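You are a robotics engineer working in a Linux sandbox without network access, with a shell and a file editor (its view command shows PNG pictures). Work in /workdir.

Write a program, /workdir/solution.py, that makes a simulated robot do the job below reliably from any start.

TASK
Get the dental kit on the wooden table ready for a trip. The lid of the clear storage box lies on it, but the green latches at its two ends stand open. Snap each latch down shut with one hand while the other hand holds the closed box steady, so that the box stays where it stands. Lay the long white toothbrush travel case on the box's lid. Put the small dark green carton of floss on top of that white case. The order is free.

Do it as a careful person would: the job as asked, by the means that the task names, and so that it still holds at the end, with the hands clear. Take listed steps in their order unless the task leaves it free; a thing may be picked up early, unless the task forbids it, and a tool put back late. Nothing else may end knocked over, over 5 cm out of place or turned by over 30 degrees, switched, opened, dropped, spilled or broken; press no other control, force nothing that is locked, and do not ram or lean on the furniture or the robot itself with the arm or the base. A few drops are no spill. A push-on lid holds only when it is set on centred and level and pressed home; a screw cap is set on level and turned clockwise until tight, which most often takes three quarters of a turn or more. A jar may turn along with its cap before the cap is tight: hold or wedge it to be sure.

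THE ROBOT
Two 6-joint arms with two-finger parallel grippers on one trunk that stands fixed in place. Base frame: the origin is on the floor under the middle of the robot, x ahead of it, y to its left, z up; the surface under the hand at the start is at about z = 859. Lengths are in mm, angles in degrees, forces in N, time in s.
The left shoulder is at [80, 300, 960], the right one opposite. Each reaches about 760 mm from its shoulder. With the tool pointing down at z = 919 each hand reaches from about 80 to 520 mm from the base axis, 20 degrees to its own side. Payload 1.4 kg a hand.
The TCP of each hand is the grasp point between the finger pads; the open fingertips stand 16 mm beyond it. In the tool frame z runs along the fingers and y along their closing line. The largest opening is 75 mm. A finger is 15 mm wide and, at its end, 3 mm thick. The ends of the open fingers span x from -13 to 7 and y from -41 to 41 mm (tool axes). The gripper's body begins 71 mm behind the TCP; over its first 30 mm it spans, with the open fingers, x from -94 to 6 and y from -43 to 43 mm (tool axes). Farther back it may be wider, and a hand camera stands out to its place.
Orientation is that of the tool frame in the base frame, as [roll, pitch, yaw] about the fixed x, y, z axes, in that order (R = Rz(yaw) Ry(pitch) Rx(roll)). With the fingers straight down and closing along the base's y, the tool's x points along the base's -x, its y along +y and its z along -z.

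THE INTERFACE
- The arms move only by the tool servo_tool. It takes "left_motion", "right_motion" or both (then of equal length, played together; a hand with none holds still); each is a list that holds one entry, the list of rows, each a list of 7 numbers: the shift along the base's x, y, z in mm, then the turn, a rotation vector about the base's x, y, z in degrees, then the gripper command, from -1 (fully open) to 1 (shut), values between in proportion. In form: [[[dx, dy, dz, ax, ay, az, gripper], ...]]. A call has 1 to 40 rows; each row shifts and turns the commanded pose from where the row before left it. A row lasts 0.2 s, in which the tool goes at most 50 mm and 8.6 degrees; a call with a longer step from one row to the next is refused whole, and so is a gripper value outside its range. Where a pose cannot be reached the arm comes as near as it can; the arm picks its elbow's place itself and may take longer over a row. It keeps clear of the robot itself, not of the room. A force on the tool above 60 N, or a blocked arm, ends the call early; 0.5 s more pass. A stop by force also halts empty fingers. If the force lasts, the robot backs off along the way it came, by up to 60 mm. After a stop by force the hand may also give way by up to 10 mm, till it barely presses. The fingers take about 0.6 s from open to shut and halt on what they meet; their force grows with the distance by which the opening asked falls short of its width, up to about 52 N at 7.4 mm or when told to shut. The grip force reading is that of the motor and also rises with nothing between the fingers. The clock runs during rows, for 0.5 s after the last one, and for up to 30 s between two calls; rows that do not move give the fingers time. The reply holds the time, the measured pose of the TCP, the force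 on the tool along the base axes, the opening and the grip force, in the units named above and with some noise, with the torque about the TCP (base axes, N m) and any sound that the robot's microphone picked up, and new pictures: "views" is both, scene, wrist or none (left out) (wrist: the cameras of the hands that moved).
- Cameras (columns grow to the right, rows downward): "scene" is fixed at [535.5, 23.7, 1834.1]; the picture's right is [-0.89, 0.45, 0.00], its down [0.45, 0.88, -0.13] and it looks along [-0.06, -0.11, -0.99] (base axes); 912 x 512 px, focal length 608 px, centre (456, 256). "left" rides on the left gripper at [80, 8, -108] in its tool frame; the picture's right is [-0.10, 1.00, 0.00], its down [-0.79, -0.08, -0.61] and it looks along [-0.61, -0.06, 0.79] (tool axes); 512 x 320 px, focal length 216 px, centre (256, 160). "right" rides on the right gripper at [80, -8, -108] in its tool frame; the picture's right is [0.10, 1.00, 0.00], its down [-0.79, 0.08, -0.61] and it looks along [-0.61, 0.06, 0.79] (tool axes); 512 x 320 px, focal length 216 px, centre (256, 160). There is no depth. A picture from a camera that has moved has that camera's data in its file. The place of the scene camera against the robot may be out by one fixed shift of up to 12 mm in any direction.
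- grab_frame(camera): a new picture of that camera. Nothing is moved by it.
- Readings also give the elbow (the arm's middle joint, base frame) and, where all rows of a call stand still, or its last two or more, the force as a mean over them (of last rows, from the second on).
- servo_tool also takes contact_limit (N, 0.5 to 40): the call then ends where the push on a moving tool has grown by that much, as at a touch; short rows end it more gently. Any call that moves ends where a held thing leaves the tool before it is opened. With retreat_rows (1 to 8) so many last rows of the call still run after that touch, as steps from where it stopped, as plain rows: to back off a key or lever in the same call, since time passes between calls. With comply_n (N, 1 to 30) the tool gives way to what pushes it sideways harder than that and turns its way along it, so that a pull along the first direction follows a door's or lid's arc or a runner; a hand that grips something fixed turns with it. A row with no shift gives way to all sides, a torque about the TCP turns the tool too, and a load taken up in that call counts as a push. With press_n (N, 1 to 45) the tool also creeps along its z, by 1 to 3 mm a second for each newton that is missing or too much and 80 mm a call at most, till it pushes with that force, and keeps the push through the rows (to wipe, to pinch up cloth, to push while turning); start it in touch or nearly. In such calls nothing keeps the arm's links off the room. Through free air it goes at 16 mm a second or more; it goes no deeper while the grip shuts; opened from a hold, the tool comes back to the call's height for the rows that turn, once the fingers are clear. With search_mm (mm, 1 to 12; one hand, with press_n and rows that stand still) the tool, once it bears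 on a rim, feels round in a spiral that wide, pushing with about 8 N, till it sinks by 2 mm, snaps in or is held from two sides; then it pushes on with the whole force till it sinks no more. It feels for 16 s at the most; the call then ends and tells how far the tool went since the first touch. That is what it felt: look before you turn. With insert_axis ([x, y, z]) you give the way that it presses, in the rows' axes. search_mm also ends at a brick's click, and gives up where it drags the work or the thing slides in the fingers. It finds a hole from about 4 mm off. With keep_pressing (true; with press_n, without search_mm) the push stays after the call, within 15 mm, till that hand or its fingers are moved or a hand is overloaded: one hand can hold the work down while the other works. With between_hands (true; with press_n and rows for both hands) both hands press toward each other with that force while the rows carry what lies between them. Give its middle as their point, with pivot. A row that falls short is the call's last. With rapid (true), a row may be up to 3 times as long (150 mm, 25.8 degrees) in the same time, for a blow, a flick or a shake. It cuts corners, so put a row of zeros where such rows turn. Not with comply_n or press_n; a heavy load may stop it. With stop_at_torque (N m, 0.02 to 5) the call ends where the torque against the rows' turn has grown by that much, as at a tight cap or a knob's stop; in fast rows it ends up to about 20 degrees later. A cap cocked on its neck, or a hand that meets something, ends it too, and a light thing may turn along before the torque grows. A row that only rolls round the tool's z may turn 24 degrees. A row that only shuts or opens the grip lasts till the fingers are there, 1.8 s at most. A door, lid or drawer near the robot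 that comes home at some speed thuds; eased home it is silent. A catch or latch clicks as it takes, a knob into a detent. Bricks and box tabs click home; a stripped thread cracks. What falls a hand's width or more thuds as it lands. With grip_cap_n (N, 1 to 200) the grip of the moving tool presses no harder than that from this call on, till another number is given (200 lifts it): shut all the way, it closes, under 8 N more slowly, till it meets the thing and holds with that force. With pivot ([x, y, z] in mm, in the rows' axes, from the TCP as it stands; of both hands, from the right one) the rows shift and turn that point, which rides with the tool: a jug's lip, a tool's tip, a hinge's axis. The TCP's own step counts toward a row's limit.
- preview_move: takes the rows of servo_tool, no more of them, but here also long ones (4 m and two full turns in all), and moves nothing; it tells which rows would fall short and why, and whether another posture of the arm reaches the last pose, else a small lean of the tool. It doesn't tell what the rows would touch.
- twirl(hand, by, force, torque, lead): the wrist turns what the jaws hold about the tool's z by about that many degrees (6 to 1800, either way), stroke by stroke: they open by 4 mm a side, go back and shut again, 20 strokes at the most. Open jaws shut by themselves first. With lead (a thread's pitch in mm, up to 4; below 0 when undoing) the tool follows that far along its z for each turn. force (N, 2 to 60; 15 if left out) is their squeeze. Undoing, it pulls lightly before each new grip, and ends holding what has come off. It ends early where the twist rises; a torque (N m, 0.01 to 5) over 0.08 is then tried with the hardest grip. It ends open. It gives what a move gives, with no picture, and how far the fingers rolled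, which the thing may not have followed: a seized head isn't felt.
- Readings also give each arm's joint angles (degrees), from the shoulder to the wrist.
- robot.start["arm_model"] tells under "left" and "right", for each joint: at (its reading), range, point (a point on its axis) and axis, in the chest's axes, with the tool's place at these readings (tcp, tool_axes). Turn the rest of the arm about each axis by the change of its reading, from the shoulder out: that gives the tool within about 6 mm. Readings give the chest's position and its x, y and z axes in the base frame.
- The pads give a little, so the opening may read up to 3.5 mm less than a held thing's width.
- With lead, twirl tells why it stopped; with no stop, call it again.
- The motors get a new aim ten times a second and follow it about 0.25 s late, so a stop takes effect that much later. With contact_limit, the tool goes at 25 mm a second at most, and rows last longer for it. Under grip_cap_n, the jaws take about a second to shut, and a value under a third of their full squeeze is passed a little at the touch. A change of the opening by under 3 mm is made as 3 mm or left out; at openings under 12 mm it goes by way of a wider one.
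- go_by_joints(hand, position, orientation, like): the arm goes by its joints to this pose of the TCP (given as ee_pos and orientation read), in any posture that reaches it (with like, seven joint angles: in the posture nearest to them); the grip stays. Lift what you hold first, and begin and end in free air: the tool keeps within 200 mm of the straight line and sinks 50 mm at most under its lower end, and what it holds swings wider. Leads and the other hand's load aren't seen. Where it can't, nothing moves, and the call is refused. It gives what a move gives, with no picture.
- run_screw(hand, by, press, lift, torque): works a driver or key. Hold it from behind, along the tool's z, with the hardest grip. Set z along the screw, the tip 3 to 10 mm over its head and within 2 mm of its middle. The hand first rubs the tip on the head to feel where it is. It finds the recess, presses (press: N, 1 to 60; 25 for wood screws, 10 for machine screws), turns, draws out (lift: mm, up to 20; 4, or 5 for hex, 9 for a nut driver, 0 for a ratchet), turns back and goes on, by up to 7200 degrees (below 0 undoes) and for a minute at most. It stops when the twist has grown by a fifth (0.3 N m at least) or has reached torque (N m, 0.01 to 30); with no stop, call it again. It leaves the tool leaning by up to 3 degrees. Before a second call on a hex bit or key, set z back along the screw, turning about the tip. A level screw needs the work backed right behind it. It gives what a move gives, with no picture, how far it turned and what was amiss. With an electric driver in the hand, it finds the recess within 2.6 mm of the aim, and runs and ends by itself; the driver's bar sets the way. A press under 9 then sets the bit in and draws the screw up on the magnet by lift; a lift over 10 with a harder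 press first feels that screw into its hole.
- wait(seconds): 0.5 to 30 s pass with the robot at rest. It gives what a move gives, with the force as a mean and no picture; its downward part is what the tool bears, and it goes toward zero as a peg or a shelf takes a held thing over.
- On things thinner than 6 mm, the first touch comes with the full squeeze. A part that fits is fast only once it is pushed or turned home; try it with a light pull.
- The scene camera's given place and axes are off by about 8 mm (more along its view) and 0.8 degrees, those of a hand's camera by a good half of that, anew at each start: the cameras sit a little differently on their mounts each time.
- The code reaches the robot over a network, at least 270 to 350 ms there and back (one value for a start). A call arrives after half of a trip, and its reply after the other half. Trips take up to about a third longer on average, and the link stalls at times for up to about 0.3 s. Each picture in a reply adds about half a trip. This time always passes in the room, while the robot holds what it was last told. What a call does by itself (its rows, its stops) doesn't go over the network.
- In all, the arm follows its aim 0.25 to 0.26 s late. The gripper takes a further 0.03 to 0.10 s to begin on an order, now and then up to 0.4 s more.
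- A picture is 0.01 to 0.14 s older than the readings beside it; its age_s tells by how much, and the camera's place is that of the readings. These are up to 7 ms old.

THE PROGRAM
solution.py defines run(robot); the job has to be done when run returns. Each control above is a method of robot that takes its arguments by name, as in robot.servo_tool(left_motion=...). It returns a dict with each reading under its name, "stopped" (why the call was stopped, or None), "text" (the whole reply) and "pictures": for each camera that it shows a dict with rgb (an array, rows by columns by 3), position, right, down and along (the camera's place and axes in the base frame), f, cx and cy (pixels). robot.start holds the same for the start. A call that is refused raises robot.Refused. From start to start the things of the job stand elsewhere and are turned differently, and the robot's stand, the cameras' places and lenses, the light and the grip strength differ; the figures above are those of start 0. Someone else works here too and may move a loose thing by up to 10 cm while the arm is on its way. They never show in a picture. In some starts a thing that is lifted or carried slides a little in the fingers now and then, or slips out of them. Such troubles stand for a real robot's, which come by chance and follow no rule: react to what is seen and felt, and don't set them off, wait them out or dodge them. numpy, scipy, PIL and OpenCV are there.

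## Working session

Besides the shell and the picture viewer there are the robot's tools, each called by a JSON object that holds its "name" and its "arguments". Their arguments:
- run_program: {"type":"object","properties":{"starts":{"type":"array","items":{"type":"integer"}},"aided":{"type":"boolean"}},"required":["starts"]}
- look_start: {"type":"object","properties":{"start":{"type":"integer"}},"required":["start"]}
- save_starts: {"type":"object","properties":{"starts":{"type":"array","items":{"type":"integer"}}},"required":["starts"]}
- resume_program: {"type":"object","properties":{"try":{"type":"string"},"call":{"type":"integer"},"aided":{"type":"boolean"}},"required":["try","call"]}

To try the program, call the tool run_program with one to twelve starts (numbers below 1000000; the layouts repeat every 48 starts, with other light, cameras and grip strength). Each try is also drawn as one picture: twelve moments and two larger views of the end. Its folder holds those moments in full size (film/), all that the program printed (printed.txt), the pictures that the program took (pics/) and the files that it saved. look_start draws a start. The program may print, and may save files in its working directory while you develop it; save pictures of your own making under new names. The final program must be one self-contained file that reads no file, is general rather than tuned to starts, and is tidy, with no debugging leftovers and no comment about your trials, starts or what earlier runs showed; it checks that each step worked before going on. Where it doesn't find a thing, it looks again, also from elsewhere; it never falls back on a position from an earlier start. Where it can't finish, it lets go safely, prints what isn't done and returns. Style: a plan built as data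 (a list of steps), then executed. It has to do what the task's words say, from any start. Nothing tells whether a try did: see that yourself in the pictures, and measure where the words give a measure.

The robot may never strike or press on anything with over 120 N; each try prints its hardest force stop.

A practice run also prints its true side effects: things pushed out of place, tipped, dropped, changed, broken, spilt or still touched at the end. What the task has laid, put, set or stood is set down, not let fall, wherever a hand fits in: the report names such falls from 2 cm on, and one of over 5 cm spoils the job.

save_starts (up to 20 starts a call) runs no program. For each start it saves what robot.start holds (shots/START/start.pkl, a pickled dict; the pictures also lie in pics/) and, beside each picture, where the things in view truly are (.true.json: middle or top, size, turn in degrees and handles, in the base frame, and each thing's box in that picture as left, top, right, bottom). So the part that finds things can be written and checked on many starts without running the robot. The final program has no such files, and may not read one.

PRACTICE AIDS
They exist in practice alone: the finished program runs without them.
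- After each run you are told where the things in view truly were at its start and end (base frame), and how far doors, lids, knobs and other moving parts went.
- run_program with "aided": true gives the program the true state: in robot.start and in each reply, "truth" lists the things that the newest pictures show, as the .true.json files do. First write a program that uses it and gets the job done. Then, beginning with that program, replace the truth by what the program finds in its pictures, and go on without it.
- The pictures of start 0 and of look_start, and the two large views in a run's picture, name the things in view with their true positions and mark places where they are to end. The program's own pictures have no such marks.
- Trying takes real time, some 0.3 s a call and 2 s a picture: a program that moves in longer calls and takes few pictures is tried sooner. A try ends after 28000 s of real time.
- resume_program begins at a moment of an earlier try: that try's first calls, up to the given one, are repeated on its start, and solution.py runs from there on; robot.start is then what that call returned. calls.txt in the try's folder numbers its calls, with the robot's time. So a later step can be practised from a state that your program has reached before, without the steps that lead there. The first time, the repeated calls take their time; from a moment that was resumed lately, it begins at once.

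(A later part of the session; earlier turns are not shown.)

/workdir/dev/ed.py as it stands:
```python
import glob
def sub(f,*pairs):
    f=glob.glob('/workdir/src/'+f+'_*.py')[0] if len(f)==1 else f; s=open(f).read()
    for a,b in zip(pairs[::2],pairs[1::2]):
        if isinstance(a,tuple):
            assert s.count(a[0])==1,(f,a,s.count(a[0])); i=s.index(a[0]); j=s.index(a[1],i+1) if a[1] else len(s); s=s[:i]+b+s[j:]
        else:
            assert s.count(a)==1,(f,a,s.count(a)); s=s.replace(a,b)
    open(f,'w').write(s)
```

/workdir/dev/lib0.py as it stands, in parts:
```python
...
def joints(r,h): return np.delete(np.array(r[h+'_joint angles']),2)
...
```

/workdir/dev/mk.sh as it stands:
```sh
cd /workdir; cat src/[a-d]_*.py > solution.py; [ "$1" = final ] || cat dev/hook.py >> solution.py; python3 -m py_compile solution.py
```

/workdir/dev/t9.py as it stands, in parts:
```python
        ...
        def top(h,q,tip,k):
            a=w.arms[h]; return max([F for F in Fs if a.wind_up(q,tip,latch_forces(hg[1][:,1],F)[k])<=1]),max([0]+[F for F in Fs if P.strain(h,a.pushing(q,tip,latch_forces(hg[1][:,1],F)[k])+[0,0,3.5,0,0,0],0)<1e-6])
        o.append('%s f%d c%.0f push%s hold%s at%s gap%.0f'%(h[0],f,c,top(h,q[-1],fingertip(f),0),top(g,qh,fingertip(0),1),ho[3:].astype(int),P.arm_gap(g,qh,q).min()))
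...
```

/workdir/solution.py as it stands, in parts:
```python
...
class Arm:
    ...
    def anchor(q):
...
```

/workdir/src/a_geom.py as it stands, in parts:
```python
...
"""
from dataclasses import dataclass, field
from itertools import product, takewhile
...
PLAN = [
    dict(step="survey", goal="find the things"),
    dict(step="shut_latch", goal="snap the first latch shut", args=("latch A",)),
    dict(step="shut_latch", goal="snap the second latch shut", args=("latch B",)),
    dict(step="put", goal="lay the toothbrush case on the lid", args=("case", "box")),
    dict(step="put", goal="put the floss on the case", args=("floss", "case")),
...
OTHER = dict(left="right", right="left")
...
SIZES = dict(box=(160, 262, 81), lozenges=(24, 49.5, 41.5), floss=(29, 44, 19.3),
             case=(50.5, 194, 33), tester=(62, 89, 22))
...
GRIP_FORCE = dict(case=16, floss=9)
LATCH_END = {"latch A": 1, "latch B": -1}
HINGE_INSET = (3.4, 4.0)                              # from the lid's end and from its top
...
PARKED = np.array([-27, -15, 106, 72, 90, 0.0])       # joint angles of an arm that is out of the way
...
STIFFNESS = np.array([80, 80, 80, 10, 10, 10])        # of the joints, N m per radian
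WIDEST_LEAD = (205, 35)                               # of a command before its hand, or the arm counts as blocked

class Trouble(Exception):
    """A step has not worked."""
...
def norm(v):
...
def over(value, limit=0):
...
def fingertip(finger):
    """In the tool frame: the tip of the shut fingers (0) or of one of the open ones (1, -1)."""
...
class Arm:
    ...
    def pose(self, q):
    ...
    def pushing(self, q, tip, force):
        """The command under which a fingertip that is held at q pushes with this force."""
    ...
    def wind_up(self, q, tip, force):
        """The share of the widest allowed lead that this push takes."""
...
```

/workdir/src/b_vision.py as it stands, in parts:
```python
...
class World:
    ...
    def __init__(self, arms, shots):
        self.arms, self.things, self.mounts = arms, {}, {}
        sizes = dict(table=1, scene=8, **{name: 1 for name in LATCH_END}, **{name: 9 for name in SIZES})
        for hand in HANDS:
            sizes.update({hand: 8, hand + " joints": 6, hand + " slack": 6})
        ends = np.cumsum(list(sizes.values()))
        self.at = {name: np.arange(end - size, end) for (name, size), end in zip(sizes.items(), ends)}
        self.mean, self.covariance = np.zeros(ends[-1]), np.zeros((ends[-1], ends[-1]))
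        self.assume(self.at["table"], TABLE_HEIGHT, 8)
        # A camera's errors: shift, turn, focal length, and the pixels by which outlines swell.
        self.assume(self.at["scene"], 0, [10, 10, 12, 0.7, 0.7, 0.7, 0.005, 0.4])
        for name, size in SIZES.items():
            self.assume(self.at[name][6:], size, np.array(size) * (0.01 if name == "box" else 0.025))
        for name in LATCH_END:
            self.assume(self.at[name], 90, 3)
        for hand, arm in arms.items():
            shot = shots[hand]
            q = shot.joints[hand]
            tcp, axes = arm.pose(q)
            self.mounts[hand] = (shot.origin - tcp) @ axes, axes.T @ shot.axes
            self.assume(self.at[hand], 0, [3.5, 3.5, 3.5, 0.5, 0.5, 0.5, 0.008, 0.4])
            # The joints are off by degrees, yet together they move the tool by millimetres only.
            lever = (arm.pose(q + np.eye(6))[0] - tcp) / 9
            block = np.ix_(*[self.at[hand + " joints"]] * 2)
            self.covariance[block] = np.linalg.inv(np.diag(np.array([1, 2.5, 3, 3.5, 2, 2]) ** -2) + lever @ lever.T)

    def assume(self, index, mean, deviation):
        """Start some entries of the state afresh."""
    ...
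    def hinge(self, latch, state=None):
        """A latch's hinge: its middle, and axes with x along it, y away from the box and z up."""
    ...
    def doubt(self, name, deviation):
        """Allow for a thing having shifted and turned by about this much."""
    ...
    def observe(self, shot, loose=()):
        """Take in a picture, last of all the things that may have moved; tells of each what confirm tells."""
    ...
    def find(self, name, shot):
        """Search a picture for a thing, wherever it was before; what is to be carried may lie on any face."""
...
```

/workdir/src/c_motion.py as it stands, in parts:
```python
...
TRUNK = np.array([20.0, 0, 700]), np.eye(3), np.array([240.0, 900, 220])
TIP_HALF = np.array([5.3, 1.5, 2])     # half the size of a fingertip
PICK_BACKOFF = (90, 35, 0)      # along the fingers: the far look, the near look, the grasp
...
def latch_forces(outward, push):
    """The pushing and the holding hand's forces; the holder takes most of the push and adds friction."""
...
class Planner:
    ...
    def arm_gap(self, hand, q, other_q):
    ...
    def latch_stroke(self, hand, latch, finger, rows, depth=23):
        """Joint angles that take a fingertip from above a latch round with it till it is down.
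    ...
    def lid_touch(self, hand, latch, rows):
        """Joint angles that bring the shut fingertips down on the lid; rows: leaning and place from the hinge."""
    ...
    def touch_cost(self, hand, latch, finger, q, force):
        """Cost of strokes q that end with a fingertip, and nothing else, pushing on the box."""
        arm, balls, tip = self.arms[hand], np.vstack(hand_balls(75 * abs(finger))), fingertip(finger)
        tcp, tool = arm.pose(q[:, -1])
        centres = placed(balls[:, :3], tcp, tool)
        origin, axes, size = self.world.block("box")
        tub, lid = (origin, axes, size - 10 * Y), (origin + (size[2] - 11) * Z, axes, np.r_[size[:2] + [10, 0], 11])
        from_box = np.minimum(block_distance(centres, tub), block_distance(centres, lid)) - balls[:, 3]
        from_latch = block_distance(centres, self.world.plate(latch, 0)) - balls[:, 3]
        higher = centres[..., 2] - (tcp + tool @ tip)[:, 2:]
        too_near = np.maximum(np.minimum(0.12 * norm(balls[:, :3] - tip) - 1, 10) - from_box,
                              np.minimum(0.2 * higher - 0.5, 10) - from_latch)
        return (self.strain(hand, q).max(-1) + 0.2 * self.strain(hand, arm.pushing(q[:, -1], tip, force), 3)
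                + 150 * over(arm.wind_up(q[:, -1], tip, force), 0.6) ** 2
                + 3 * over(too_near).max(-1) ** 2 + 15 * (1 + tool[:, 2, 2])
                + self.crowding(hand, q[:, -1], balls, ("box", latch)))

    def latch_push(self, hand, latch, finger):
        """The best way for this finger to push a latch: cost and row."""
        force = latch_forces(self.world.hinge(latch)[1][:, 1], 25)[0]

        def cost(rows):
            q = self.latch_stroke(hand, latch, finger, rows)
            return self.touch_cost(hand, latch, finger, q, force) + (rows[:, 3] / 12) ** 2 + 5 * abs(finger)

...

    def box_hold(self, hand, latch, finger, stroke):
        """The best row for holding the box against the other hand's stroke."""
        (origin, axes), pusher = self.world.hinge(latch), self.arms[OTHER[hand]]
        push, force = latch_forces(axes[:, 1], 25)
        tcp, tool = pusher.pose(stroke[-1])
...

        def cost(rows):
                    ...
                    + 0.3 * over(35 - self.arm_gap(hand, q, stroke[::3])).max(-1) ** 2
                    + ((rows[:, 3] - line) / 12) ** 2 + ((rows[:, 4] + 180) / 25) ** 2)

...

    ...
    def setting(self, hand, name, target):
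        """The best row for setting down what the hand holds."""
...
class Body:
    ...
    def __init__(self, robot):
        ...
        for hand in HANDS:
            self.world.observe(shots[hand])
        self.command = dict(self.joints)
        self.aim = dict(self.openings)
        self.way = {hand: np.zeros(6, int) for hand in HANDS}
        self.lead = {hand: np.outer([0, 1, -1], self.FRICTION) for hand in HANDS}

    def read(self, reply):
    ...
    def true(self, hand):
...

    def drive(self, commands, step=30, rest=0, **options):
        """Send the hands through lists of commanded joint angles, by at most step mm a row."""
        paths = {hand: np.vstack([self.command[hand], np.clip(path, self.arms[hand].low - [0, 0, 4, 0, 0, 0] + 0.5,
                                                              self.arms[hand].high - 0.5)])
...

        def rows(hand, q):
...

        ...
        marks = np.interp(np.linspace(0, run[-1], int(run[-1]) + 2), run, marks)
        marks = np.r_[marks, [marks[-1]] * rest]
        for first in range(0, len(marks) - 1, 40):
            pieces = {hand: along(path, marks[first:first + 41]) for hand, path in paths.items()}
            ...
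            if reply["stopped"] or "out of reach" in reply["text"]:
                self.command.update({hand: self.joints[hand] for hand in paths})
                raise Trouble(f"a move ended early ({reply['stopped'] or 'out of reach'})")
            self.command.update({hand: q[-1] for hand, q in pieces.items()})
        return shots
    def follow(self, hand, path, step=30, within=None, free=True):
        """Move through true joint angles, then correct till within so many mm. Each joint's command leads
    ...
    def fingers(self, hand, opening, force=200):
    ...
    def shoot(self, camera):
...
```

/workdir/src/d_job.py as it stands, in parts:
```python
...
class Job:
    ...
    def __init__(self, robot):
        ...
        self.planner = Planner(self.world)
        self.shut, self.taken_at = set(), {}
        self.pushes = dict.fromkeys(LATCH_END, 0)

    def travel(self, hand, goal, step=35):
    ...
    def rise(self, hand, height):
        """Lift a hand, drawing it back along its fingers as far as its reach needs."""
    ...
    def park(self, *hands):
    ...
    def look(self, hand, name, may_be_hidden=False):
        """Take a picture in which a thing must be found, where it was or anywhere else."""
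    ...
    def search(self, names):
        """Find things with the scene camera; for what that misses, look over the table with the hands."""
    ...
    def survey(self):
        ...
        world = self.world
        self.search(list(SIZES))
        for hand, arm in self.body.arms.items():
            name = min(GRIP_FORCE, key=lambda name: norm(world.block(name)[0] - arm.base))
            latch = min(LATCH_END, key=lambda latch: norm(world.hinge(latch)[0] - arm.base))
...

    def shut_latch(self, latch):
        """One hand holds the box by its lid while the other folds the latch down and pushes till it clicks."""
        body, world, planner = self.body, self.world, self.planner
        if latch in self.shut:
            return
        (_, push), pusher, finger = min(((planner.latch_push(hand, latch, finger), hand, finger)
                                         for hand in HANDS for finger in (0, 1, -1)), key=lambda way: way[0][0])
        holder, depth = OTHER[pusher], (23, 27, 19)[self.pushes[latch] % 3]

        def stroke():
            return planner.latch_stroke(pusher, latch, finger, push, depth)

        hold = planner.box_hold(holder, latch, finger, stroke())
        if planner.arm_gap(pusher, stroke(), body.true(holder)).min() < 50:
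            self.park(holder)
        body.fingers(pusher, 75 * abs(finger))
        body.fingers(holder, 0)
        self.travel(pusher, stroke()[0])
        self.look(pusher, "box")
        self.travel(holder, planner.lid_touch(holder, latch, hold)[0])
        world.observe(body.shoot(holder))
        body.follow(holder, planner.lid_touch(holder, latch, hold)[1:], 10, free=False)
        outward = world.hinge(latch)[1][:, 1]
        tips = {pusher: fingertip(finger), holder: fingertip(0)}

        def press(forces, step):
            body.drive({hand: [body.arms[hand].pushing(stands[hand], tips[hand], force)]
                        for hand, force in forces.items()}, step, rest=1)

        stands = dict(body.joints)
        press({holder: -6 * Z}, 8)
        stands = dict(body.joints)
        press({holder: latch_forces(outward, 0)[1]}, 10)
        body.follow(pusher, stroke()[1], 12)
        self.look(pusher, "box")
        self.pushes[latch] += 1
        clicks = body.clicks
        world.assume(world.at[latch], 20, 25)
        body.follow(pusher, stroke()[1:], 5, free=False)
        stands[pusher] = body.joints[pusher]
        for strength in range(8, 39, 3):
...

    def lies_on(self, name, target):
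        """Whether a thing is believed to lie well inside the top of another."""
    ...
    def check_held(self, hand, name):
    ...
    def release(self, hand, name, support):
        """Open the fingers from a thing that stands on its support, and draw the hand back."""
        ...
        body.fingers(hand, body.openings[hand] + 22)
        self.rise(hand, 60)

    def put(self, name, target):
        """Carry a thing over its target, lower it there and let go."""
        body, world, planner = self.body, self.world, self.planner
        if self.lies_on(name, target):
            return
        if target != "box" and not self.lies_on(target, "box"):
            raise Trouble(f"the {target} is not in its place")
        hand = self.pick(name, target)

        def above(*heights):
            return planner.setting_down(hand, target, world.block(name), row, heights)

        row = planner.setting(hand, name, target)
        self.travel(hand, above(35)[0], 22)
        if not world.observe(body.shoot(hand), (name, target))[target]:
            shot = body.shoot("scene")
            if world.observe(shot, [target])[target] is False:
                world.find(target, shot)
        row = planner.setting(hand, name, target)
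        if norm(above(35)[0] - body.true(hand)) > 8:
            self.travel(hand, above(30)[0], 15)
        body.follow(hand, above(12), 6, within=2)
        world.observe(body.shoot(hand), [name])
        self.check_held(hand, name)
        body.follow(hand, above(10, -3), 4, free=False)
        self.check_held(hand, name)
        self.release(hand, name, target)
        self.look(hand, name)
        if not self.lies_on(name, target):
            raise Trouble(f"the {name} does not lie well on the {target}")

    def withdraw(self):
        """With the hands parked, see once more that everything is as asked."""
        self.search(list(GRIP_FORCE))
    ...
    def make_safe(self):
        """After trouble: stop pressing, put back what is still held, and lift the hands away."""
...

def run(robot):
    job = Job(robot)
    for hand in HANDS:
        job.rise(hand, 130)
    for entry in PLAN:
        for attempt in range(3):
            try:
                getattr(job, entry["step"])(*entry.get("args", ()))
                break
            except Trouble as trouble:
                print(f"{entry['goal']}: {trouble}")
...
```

{"name": "resume_program", "arguments": {"try": "009_start9", "call": 22}}

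```text
start 9: the program ran to its end; ended at 97 s after 13 calls; force stops 0; side effects: kit box/cap is still touched; picture: runs/012_start9/film.png
truly, at the start (base frame, mm): clear storage box middle [516.0, 36.0, 892.0], turned -123.0 degrees; clear box front latch middle [400.0, 117.0, 939.0], turned to 90.0 degrees (shut 0.0, open 90.0); clear box back latch middle [638.0, -36.0, 939.0], turned to 90.0 degrees (shut 0.0, open 90.0); toothbrush travel case middle [494.0, -182.0, 873.0], turned 72.0 degrees; clear box lid middle [516.0, 36.0, 932.0], turned -123.0 degrees; mint floss pack middle [579.0, 294.0, 866.0], turned 3.0 degrees; throat lozenges pack middle [564.0, 248.0, 877.0], turned 179.0 degrees; guest towel middle [593.0, -449.0, 857.0], its own corners [[340.0, -286.0, 857.0], [327.0, -577.0, 860.0], [829.0, -603.0, 857.0], [842.0, -311.0, 858.0]], 100% lying open; whitening strips box middle [449.0, 61.0, 876.0], turned -123.0 degrees; toothbrush middle [542.0, 55.0, 899.0], turned -123.0 degrees; floss picks box middle [549.0, 14.0, 876.0], turned -123.0 degrees; battery tester button middle [733.0, -165.0, 877.0], slid to -0.0 (shut 0.0, open 2.0); rechargeable battery middle [732.0, 155.0, 867.0], turned -95.0 degrees; cotton scarf middle [617.0, 600.0, 857.0], its own corners [[369.0, 860.0, 857.0], [364.0, 363.0, 859.0], [863.0, 345.0, 857.0], [868.0, 842.0, 858.0]], 100% lying open; rechargeable battery middle [731.0, 124.0, 867.0], turned -91.0 degrees; battery tester middle [750.0, -153.0, 868.0], turned -99.0 degrees
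truly, at the end (base frame, mm): clear storage box middle [528.0, 46.0, 892.0], turned -128.0 degrees; clear box front latch middle [419.0, 137.0, 939.0], turned to 90.0 degrees (shut 0.0, open 90.0); clear box back latch middle [643.0, -37.0, 939.0], turned to 90.0 degrees (shut 0.0, open 90.0); toothbrush travel case middle [494.0, -182.0, 873.0], turned 72.0 degrees; clear box lid middle [528.0, 46.0, 932.0], turned -128.0 degrees; mint floss pack middle [579.0, 294.0, 866.0], turned 3.0 degrees; toothbrush middle [556.0, 62.0, 899.0], turned -128.0 degrees; floss picks box middle [560.0, 22.0, 876.0], turned -128.0 degrees; whitening strips box middle [463.0, 77.0, 876.0], turned -128.0 degrees; rechargeable battery middle [735.0, 0.0, 867.0], turned -86.0 degrees; rechargeable battery middle [735.0, 31.0, 867.0], turned -90.0 degrees; rechargeable battery middle [735.0, 62.0, 867.0], turned -94.0 degrees; battery dish middle [735.0, 77.0, 866.0], turned -90.0 degrees; rechargeable battery middle [735.0, 93.0, 867.0], turned -86.0 degrees; rechargeable battery middle [735.0, 124.0, 867.0], turned -90.0 degrees; rechargeable battery middle [735.0, 155.0, 867.0], turned -94.0 degrees
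truly, parts that move: clear box front latch turns from 0 (shut) to 90 (open) degrees: 90 at the start, 90 to 90 on the way, 90 at the end; clear box back latch turns from 0 (shut) to 90 (open) degrees: 90 at the start, 90 to 90 on the way, 90 at the end; battery tester button slides from 0 (shut) to 2 (open) mm: -0 at the start, -0 to -0 on the way, -0 at the end
  anchor None [0. 0. 0. 0. 0. 0.]
A 26 t 63.5 [-1. -2. -0.] ang [0, 58, 0] off 1 0 moved [ 0. -0.  1. -0. -0.  0.]  []
B 31 t 71.0 [-5. -5. -0.] ang [0, 49, 49] off 252 51 moved [-0. -0.  1. -3. -1. -0.] stopped in row 31 (right hand): the arm was blocked (hand on []
  anchor None [ 0.  0. -1.  1.  0.  0.]
c 6 t 74.0 [-1. -1. 15.] ang [0, 13, 27] off 136 26 moved [-0.  0.  1.  0. -1.  0.]  []
C 40 t 82.4 [-4. -2.  1.] ang [27, 44, 62] off 305 65 moved [-0. -0.  2. -4. -2.  0.] stopped in row 38 (right hand): the arm was blocked (hand on []
  anchor None [ 0. -0.  0.  1.  0.  0.]
d 8 t 85.9 [ 4.  3. 22.] ang [0, 18, 35] off 177 34 moved [ 0.  1.  1. -0. -1.  0.]  []
D30 10 t 88.8 [-0. -1. 28.] ang [35, 35, 35] off 171 34 moved [ 0.  1.  2. -2. -1.  0.]  ['right_still pressing with: 30']
D36 10 t 91.6 [-4. -3. 34.] ang [35, 35, 35] off 171 35 moved [ 0.  1.  3. -3. -1.  0.]  ['right_still pressing with: 36']
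D42 10 t 94.9 [-14.  -9.   0.] ang [35, 35, 35] off 218 48 moved [ -0.   1.   6. -20.  -0.   0.] stopped in row 10 (right hand): the arm was blocked (hand on []
  anchor None [ 0. -0. -0.  3. -0.  0.]
  anchor None [ 0. -0.  0.  2.  0.  0.]
```

```bash
cd /workdir/dev && python3 - <<'E'
from ed import sub
sub('a','WIDEST_LEAD = (205, 35) ','WIDEST_LEAD = (265, 54) ')
sub('c','150 * over(arm.wind_up(q[:, -1], tip, force), 0.6) ** 2','100 * over(arm.wind_up(q[:, -1], tip, force), 0.7) ** 2',
'latch_forces(self.world.hinge(latch)[1][:, 1], 25)[0]','latch_forces(self.world.hinge(latch)[1][:, 1], FIRM_PUSH)[0]',
'latch_forces(axes[:, 1], 25)','latch_forces(axes[:, 1], FIRM_PUSH)',
'TIP_HALF =','FIRM_PUSH = 34                         # the push on a latch that poses are chosen for\nTIP_HALF =',
'((rows[:, 4] + 180) / 25) ** 2','((rows[:, 4] + 165) / 30) ** 2')
sub('t9.py','''a=w.arms[h]; return max(''','''a=w.arms[h]; return '%d/%d'%(max(''','<1e-6])','<1e-6]))')
E
python3 t9.py 3 6 8 9 11 13 14 15 > /tmp/a.txt & python3 t9.py 20 21 22 26 30 33 35 0 > /tmp/b.txt; wait; cat /tmp/a.txt /tmp/b.txt | tr -s ' '; python3 t4.py l 11 13 20 26 35 | tr -s ' '
```

```text
3 | r f0 c1 push46/60 hold40/45 at[ 7 -136] gap70 | l f0 c7 push46/60 hold60/60 at[ -4 -173] gap99
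6 | r f0 c1 push46/60 hold29/60 at[ 25 -142] gap82 | l f0 c11 push39/60 hold60/60 at[ -8 -178] gap89
8 | r f0 c3 push48/48 hold60/60 at[ 1 -168] gap114 | r f0 c1 push49/60 hold33/52 at[ 45 -90] gap37
9 | r f0 c8 push46/56 hold60/60 at[ 7 -174] gap104 | r f0 c1 push47/60 hold38/41 at[ 15 -121] gap35
11 | r f-1 c55 push32/28 hold60/60 at[ 21 -172] gap87 | r f0 c0 push47/60 hold37/53 at[ 15 -123] gap53
13 | l f0 c0 push47/60 hold41/34 at[ -5 -131] gap59 | l f1 c32 push32/34 hold60/60 at[ -22 -174] gap89
14 | r f0 c1 push46/60 hold39/46 at[ 12 -140] gap55 | l f0 c6 push43/60 hold60/60 at[ -8 -176] gap91
15 | l f0 c0 push47/60 hold30/55 at[-43 -90] gap35 | l f0 c18 push48/33 hold56/60 at[ -22 -193] gap116
20 | l f0 c0 push47/60 hold39/55 at[ -16 -120] gap56 | l f1 c62 push31/29 hold60/60 at[ -22 -177] gap116
21 | r f0 c14 push41/50 hold60/60 at[ 22 -177] gap95 | r f0 c1 push48/60 hold39/41 at[ 18 -124] gap32
22 | l f0 c1 push49/60 hold41/49 at[-25 -90] gap33 | l f0 c2 push48/43 hold60/60 at[ 0 -170] gap79
26 | l f0 c0 push47/60 hold38/55 at[ -16 -121] gap52 | l f1 c88 push32/26 hold60/60 at[ -24 -176] gap97
30 | r f0 c5 push45/60 hold60/60 at[ 4 -166] gap88 | l f0 c1 push46/60 hold41/48 at[ -10 -141] gap82
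33 | l f0 c0 push50/60 hold37/52 at[-27 -95] gap34 | l f0 c8 push43/60 hold60/60 at[ -9 -168] gap92
35 | r f0 c22 push43/34 hold60/60 at[ 21 -176] gap111 | r f0 c0 push47/60 hold41/34 at[ 1 -141] gap51
0 | r f0 c1 push49/60 hold59/60 at[ 1 -178] gap84 | l f0 c1 push47/60 hold60/60 at[ -1 -179] gap54
11 [648 -71] r f-1 c55 s23 z[-75 6 -13] x[ 0 -60 -29] q[ 4 64 46 12 24 28] [ 44 67 4 11 269 272 87 13 159] [27 33 38 33 33 38 46] 7s
13 [626 -33] l f1 c32 s-23 z[ 75 5 -13] x[ 0 -69 -20] q[14 65 44 6 32 46] [ 48 64 4 237 55 61 213 160 16] [30 29 36 31 30 36 44] 7s
20 [655 57] l f1 c62 s-24 z[ 74 6 -13] x[ -7 -38 -50] q[ 6 62 48 14 24 4] [ 11 70 4 218 12 30 178 7] [25 33 39 35 35 40 48] 7s
26 [672 39] l f1 c88 s-24 z[76 9 -9] x[ 0 -46 -43] q[ 7 68 41 2 25 25] [ 14 62 2 191 53 9 162 11] [25 26 33 25 25 31 41] 7s
35 [609 70] r f0 c22 s24 z[-74 2 -15] x[ -6 -74 13] q[16 75 38 6 31 77] [ 10 51 1 56 270 245 38 15 176] [34 30 34 28 26 30 38] 7s
```

```bash
cd /workdir/dev && python3 - <<'E'
from ed import sub
sub('c','''        self.command = dict(self.joints)
        self.aim = dict(self.openings)
''','''        self.command, self.adrift = dict(self.joints), set()
        self.aim = dict.fromkeys(HANDS, 75)
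''',
('''    def drive(self''','''        paths = {hand: np.vstack'''),'''    def anchor(self, hand):
        """Rows are relative, so after a stop the commanded pose has to be made known again."""
        tcp, axes = self.arms[hand].pose(self.command[hand])
        try:
            reply = self.robot.go_by_joints(hand=hand, position=tcp.tolist(), like=np.insert(self.command[hand], 2, 0).tolist(),
                                            orientation=Rotation.from_matrix(axes).as_euler("xyz", degrees=True).tolist())
        except self.robot.Refused:
            return
        self.read(reply)
        if reply["stopped"]:
            self.command[hand] = self.joints[hand]
        else:
            self.adrift.remove(hand)

    def drive(self, commands, step=30, rest=0, and_back=False, **options):
        """Send the hands through lists of commanded joint angles, by at most step mm a row, and rest for some rows."""
        for hand in sorted(self.adrift & set(commands)):
            self.anchor(hand)
''',
'''        marks = np.r_[marks, [marks[-1]] * rest]
''','''        marks = np.r_[marks, [marks[-1]] * rest, marks[-2::-1] if and_back else []]
''',
'''                self.command.update({hand: self.joints[hand] for hand in paths})
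''','''                self.command.update({hand: self.joints[hand] for hand in paths})
                self.adrift.update(paths)
''')
sub('d',('''    def shut_latch(self''','''    def lies_on'''),'''    def shut_latch(self, latch):
        """One hand holds the box by its lid while the other folds the latch down and pushes till it clicks."""
        body, world, planner = self.body, self.world, self.planner
        if latch in self.shut:
            return
        if self.pushes[latch] == len(PUSH_DEPTHS):
            raise Trouble("the latch does not click")
        (_, push), pusher, finger = min(((planner.latch_push(hand, latch, finger), hand, finger)
                                         for hand in HANDS for finger in (0, 1, -1)), key=lambda way: way[0][0])
        holder, depth = OTHER[pusher], PUSH_DEPTHS[self.pushes[latch]]
        tips = {pusher: fingertip(finger), holder: fingertip(0)}

        def stroke():
            return planner.latch_stroke(pusher, latch, finger, push, depth)

        def press(forces, step, **how):
            commands = {}
            for hand, force in forces.items():
                arm, touch = body.arms[hand], (stands[hand], tips[hand])
                commands[hand] = [arm.pushing(*touch, force / max(1, arm.wind_up(*touch, force), norm(force) / max(PUSHES)))]
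            body.drive(commands, step, **how)

        hold = planner.box_hold(holder, latch, finger, stroke())
        if planner.arm_gap(pusher, stroke(), body.true(holder)).min() < 50:
            self.park(holder)
        body.fingers(pusher, 75 * abs(finger))
        body.fingers(holder, 0)
        self.travel(pusher, stroke()[0])
        self.look(pusher, "box")
        self.travel(holder, planner.lid_touch(holder, latch, hold)[0])
        world.observe(body.shoot(holder))
        body.follow(holder, planner.lid_touch(holder, latch, hold)[1:], 10, free=False)
        outward = world.hinge(latch)[1][:, 1]
        for share in (0.5, 1):
            stands = dict(body.joints)
            press({holder: share * latch_forces(outward, 0)[1]}, 10)
        body.follow(pusher, stroke()[1], 12)
        self.look(pusher, "box")
        self.pushes[latch] += 1
        clicks = body.clicks
        try:
            body.follow(pusher, stroke()[1:], 5, free=False)
            stands[pusher] = body.joints[pusher]
            for strength in PUSHES:
                if body.clicks == clicks:
                    press(dict(zip((pusher, holder), latch_forces(outward, strength))), 17, rest=4, and_back=True)
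        finally:
            if body.clicks > clicks:
                self.shut.add(latch)
            world.assume(world.at[latch], *((0, 2) if latch in self.shut else (30, 30)))
        body.follow(pusher, stroke()[-2::-1], 15)
        body.follow(holder, planner.lid_touch(holder, latch, hold)[::-1], 15)
        world.doubt("box", (2, 2, 0, 0, 0, 1))
        if latch not in self.shut:
            raise Trouble("the latch has not clicked")

''',
('''        row = planner.setting(hand, name, target)
        self.travel(hand, above(35)[0], 22)''','''    def withdraw'''),'''        shot = body.shoot("scene")
        if world.observe(shot, [target])[target] is False:
            world.find(target, shot)
        row = planner.setting(hand, name, target)
        self.travel(hand, above(35)[0], 22)
        self.check_held(hand, name)
        world.observe(body.shoot(hand), [name])
        body.follow(hand, above(12), 6, within=2)
        world.observe(body.shoot(hand), [name])
        self.check_held(hand, name)
        body.follow(hand, above(10, -3), 4, free=False)
        self.check_held(hand, name)
        self.release(hand, name, target)
        self.search([name])
        if not self.lies_on(name, target):
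            raise Trouble(f"the {name} does not lie well on the {target}")

''',
('''def run(robot):''',''),'''def run(robot):
    job = Job(robot)
    for _ in range(PASSES):
        troubles = {entry["goal"]: job.attempt(getattr(job, entry["step"]), *entry.get("args", ())) for entry in PLAN}
        if not any(troubles.values()):
            return
    for goal, trouble in troubles.items():
        if trouble:
            print(f"Not done: {goal} ({trouble})")
''',
'''                self.rise(hand, 60)


''','''                self.rise(hand, 60)

    def attempt(self, step, *args):
        """Try a step a few times, making safe and looking afresh in between; returns what stood in its way."""
        for _ in range(ATTEMPTS):
            try:
                if self.unsure:
                    self.search(list(SIZES))
                    self.unsure = False
                return step(*args)
            except self.troubles as trouble:
                last, self.unsure = trouble, True
            for _ in range(ATTEMPTS):
                with suppress(*self.troubles):
                    self.make_safe()
                    break
        return last


''',
'''        self.shut, self.taken_at = set(), {}
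''','''        self.troubles, self.unsure = (Trouble, robot.Refused), False
        self.surveyed, self.shut, self.taken_at = set(), set(), {}
''',
'''        self.search(list(SIZES))
        for hand, arm in self.body.arms.items():
''','''        for hand in HANDS:
            if norm(self.body.joints[hand] - PARKED) > 5:
                self.rise(hand, 130)
        self.search(list(SIZES))
        for hand, arm in self.body.arms.items():
''')
sub('a','from dataclasses','from contextlib import suppress\nfrom dataclasses',
''']

X, Y, Z''',''']
ATTEMPTS, PASSES = 3, 2                               # of a step in a row, and through the plan

X, Y, Z''',
'''LATCH_END =''','''PUSHES = (22, 30, 38, 44)                             # on a latch, one after the other till it clicks
PUSH_DEPTHS = (23, 26, 19, 23)                        # below its hinge, from attempt to attempt
LATCH_END =''')
sub('d','self.surveyed, self.shut, self.taken_at = set(), set(), {}','self.shut, self.taken_at = set(), {}')
E
sh mk.sh
```

```text
(no output)
```

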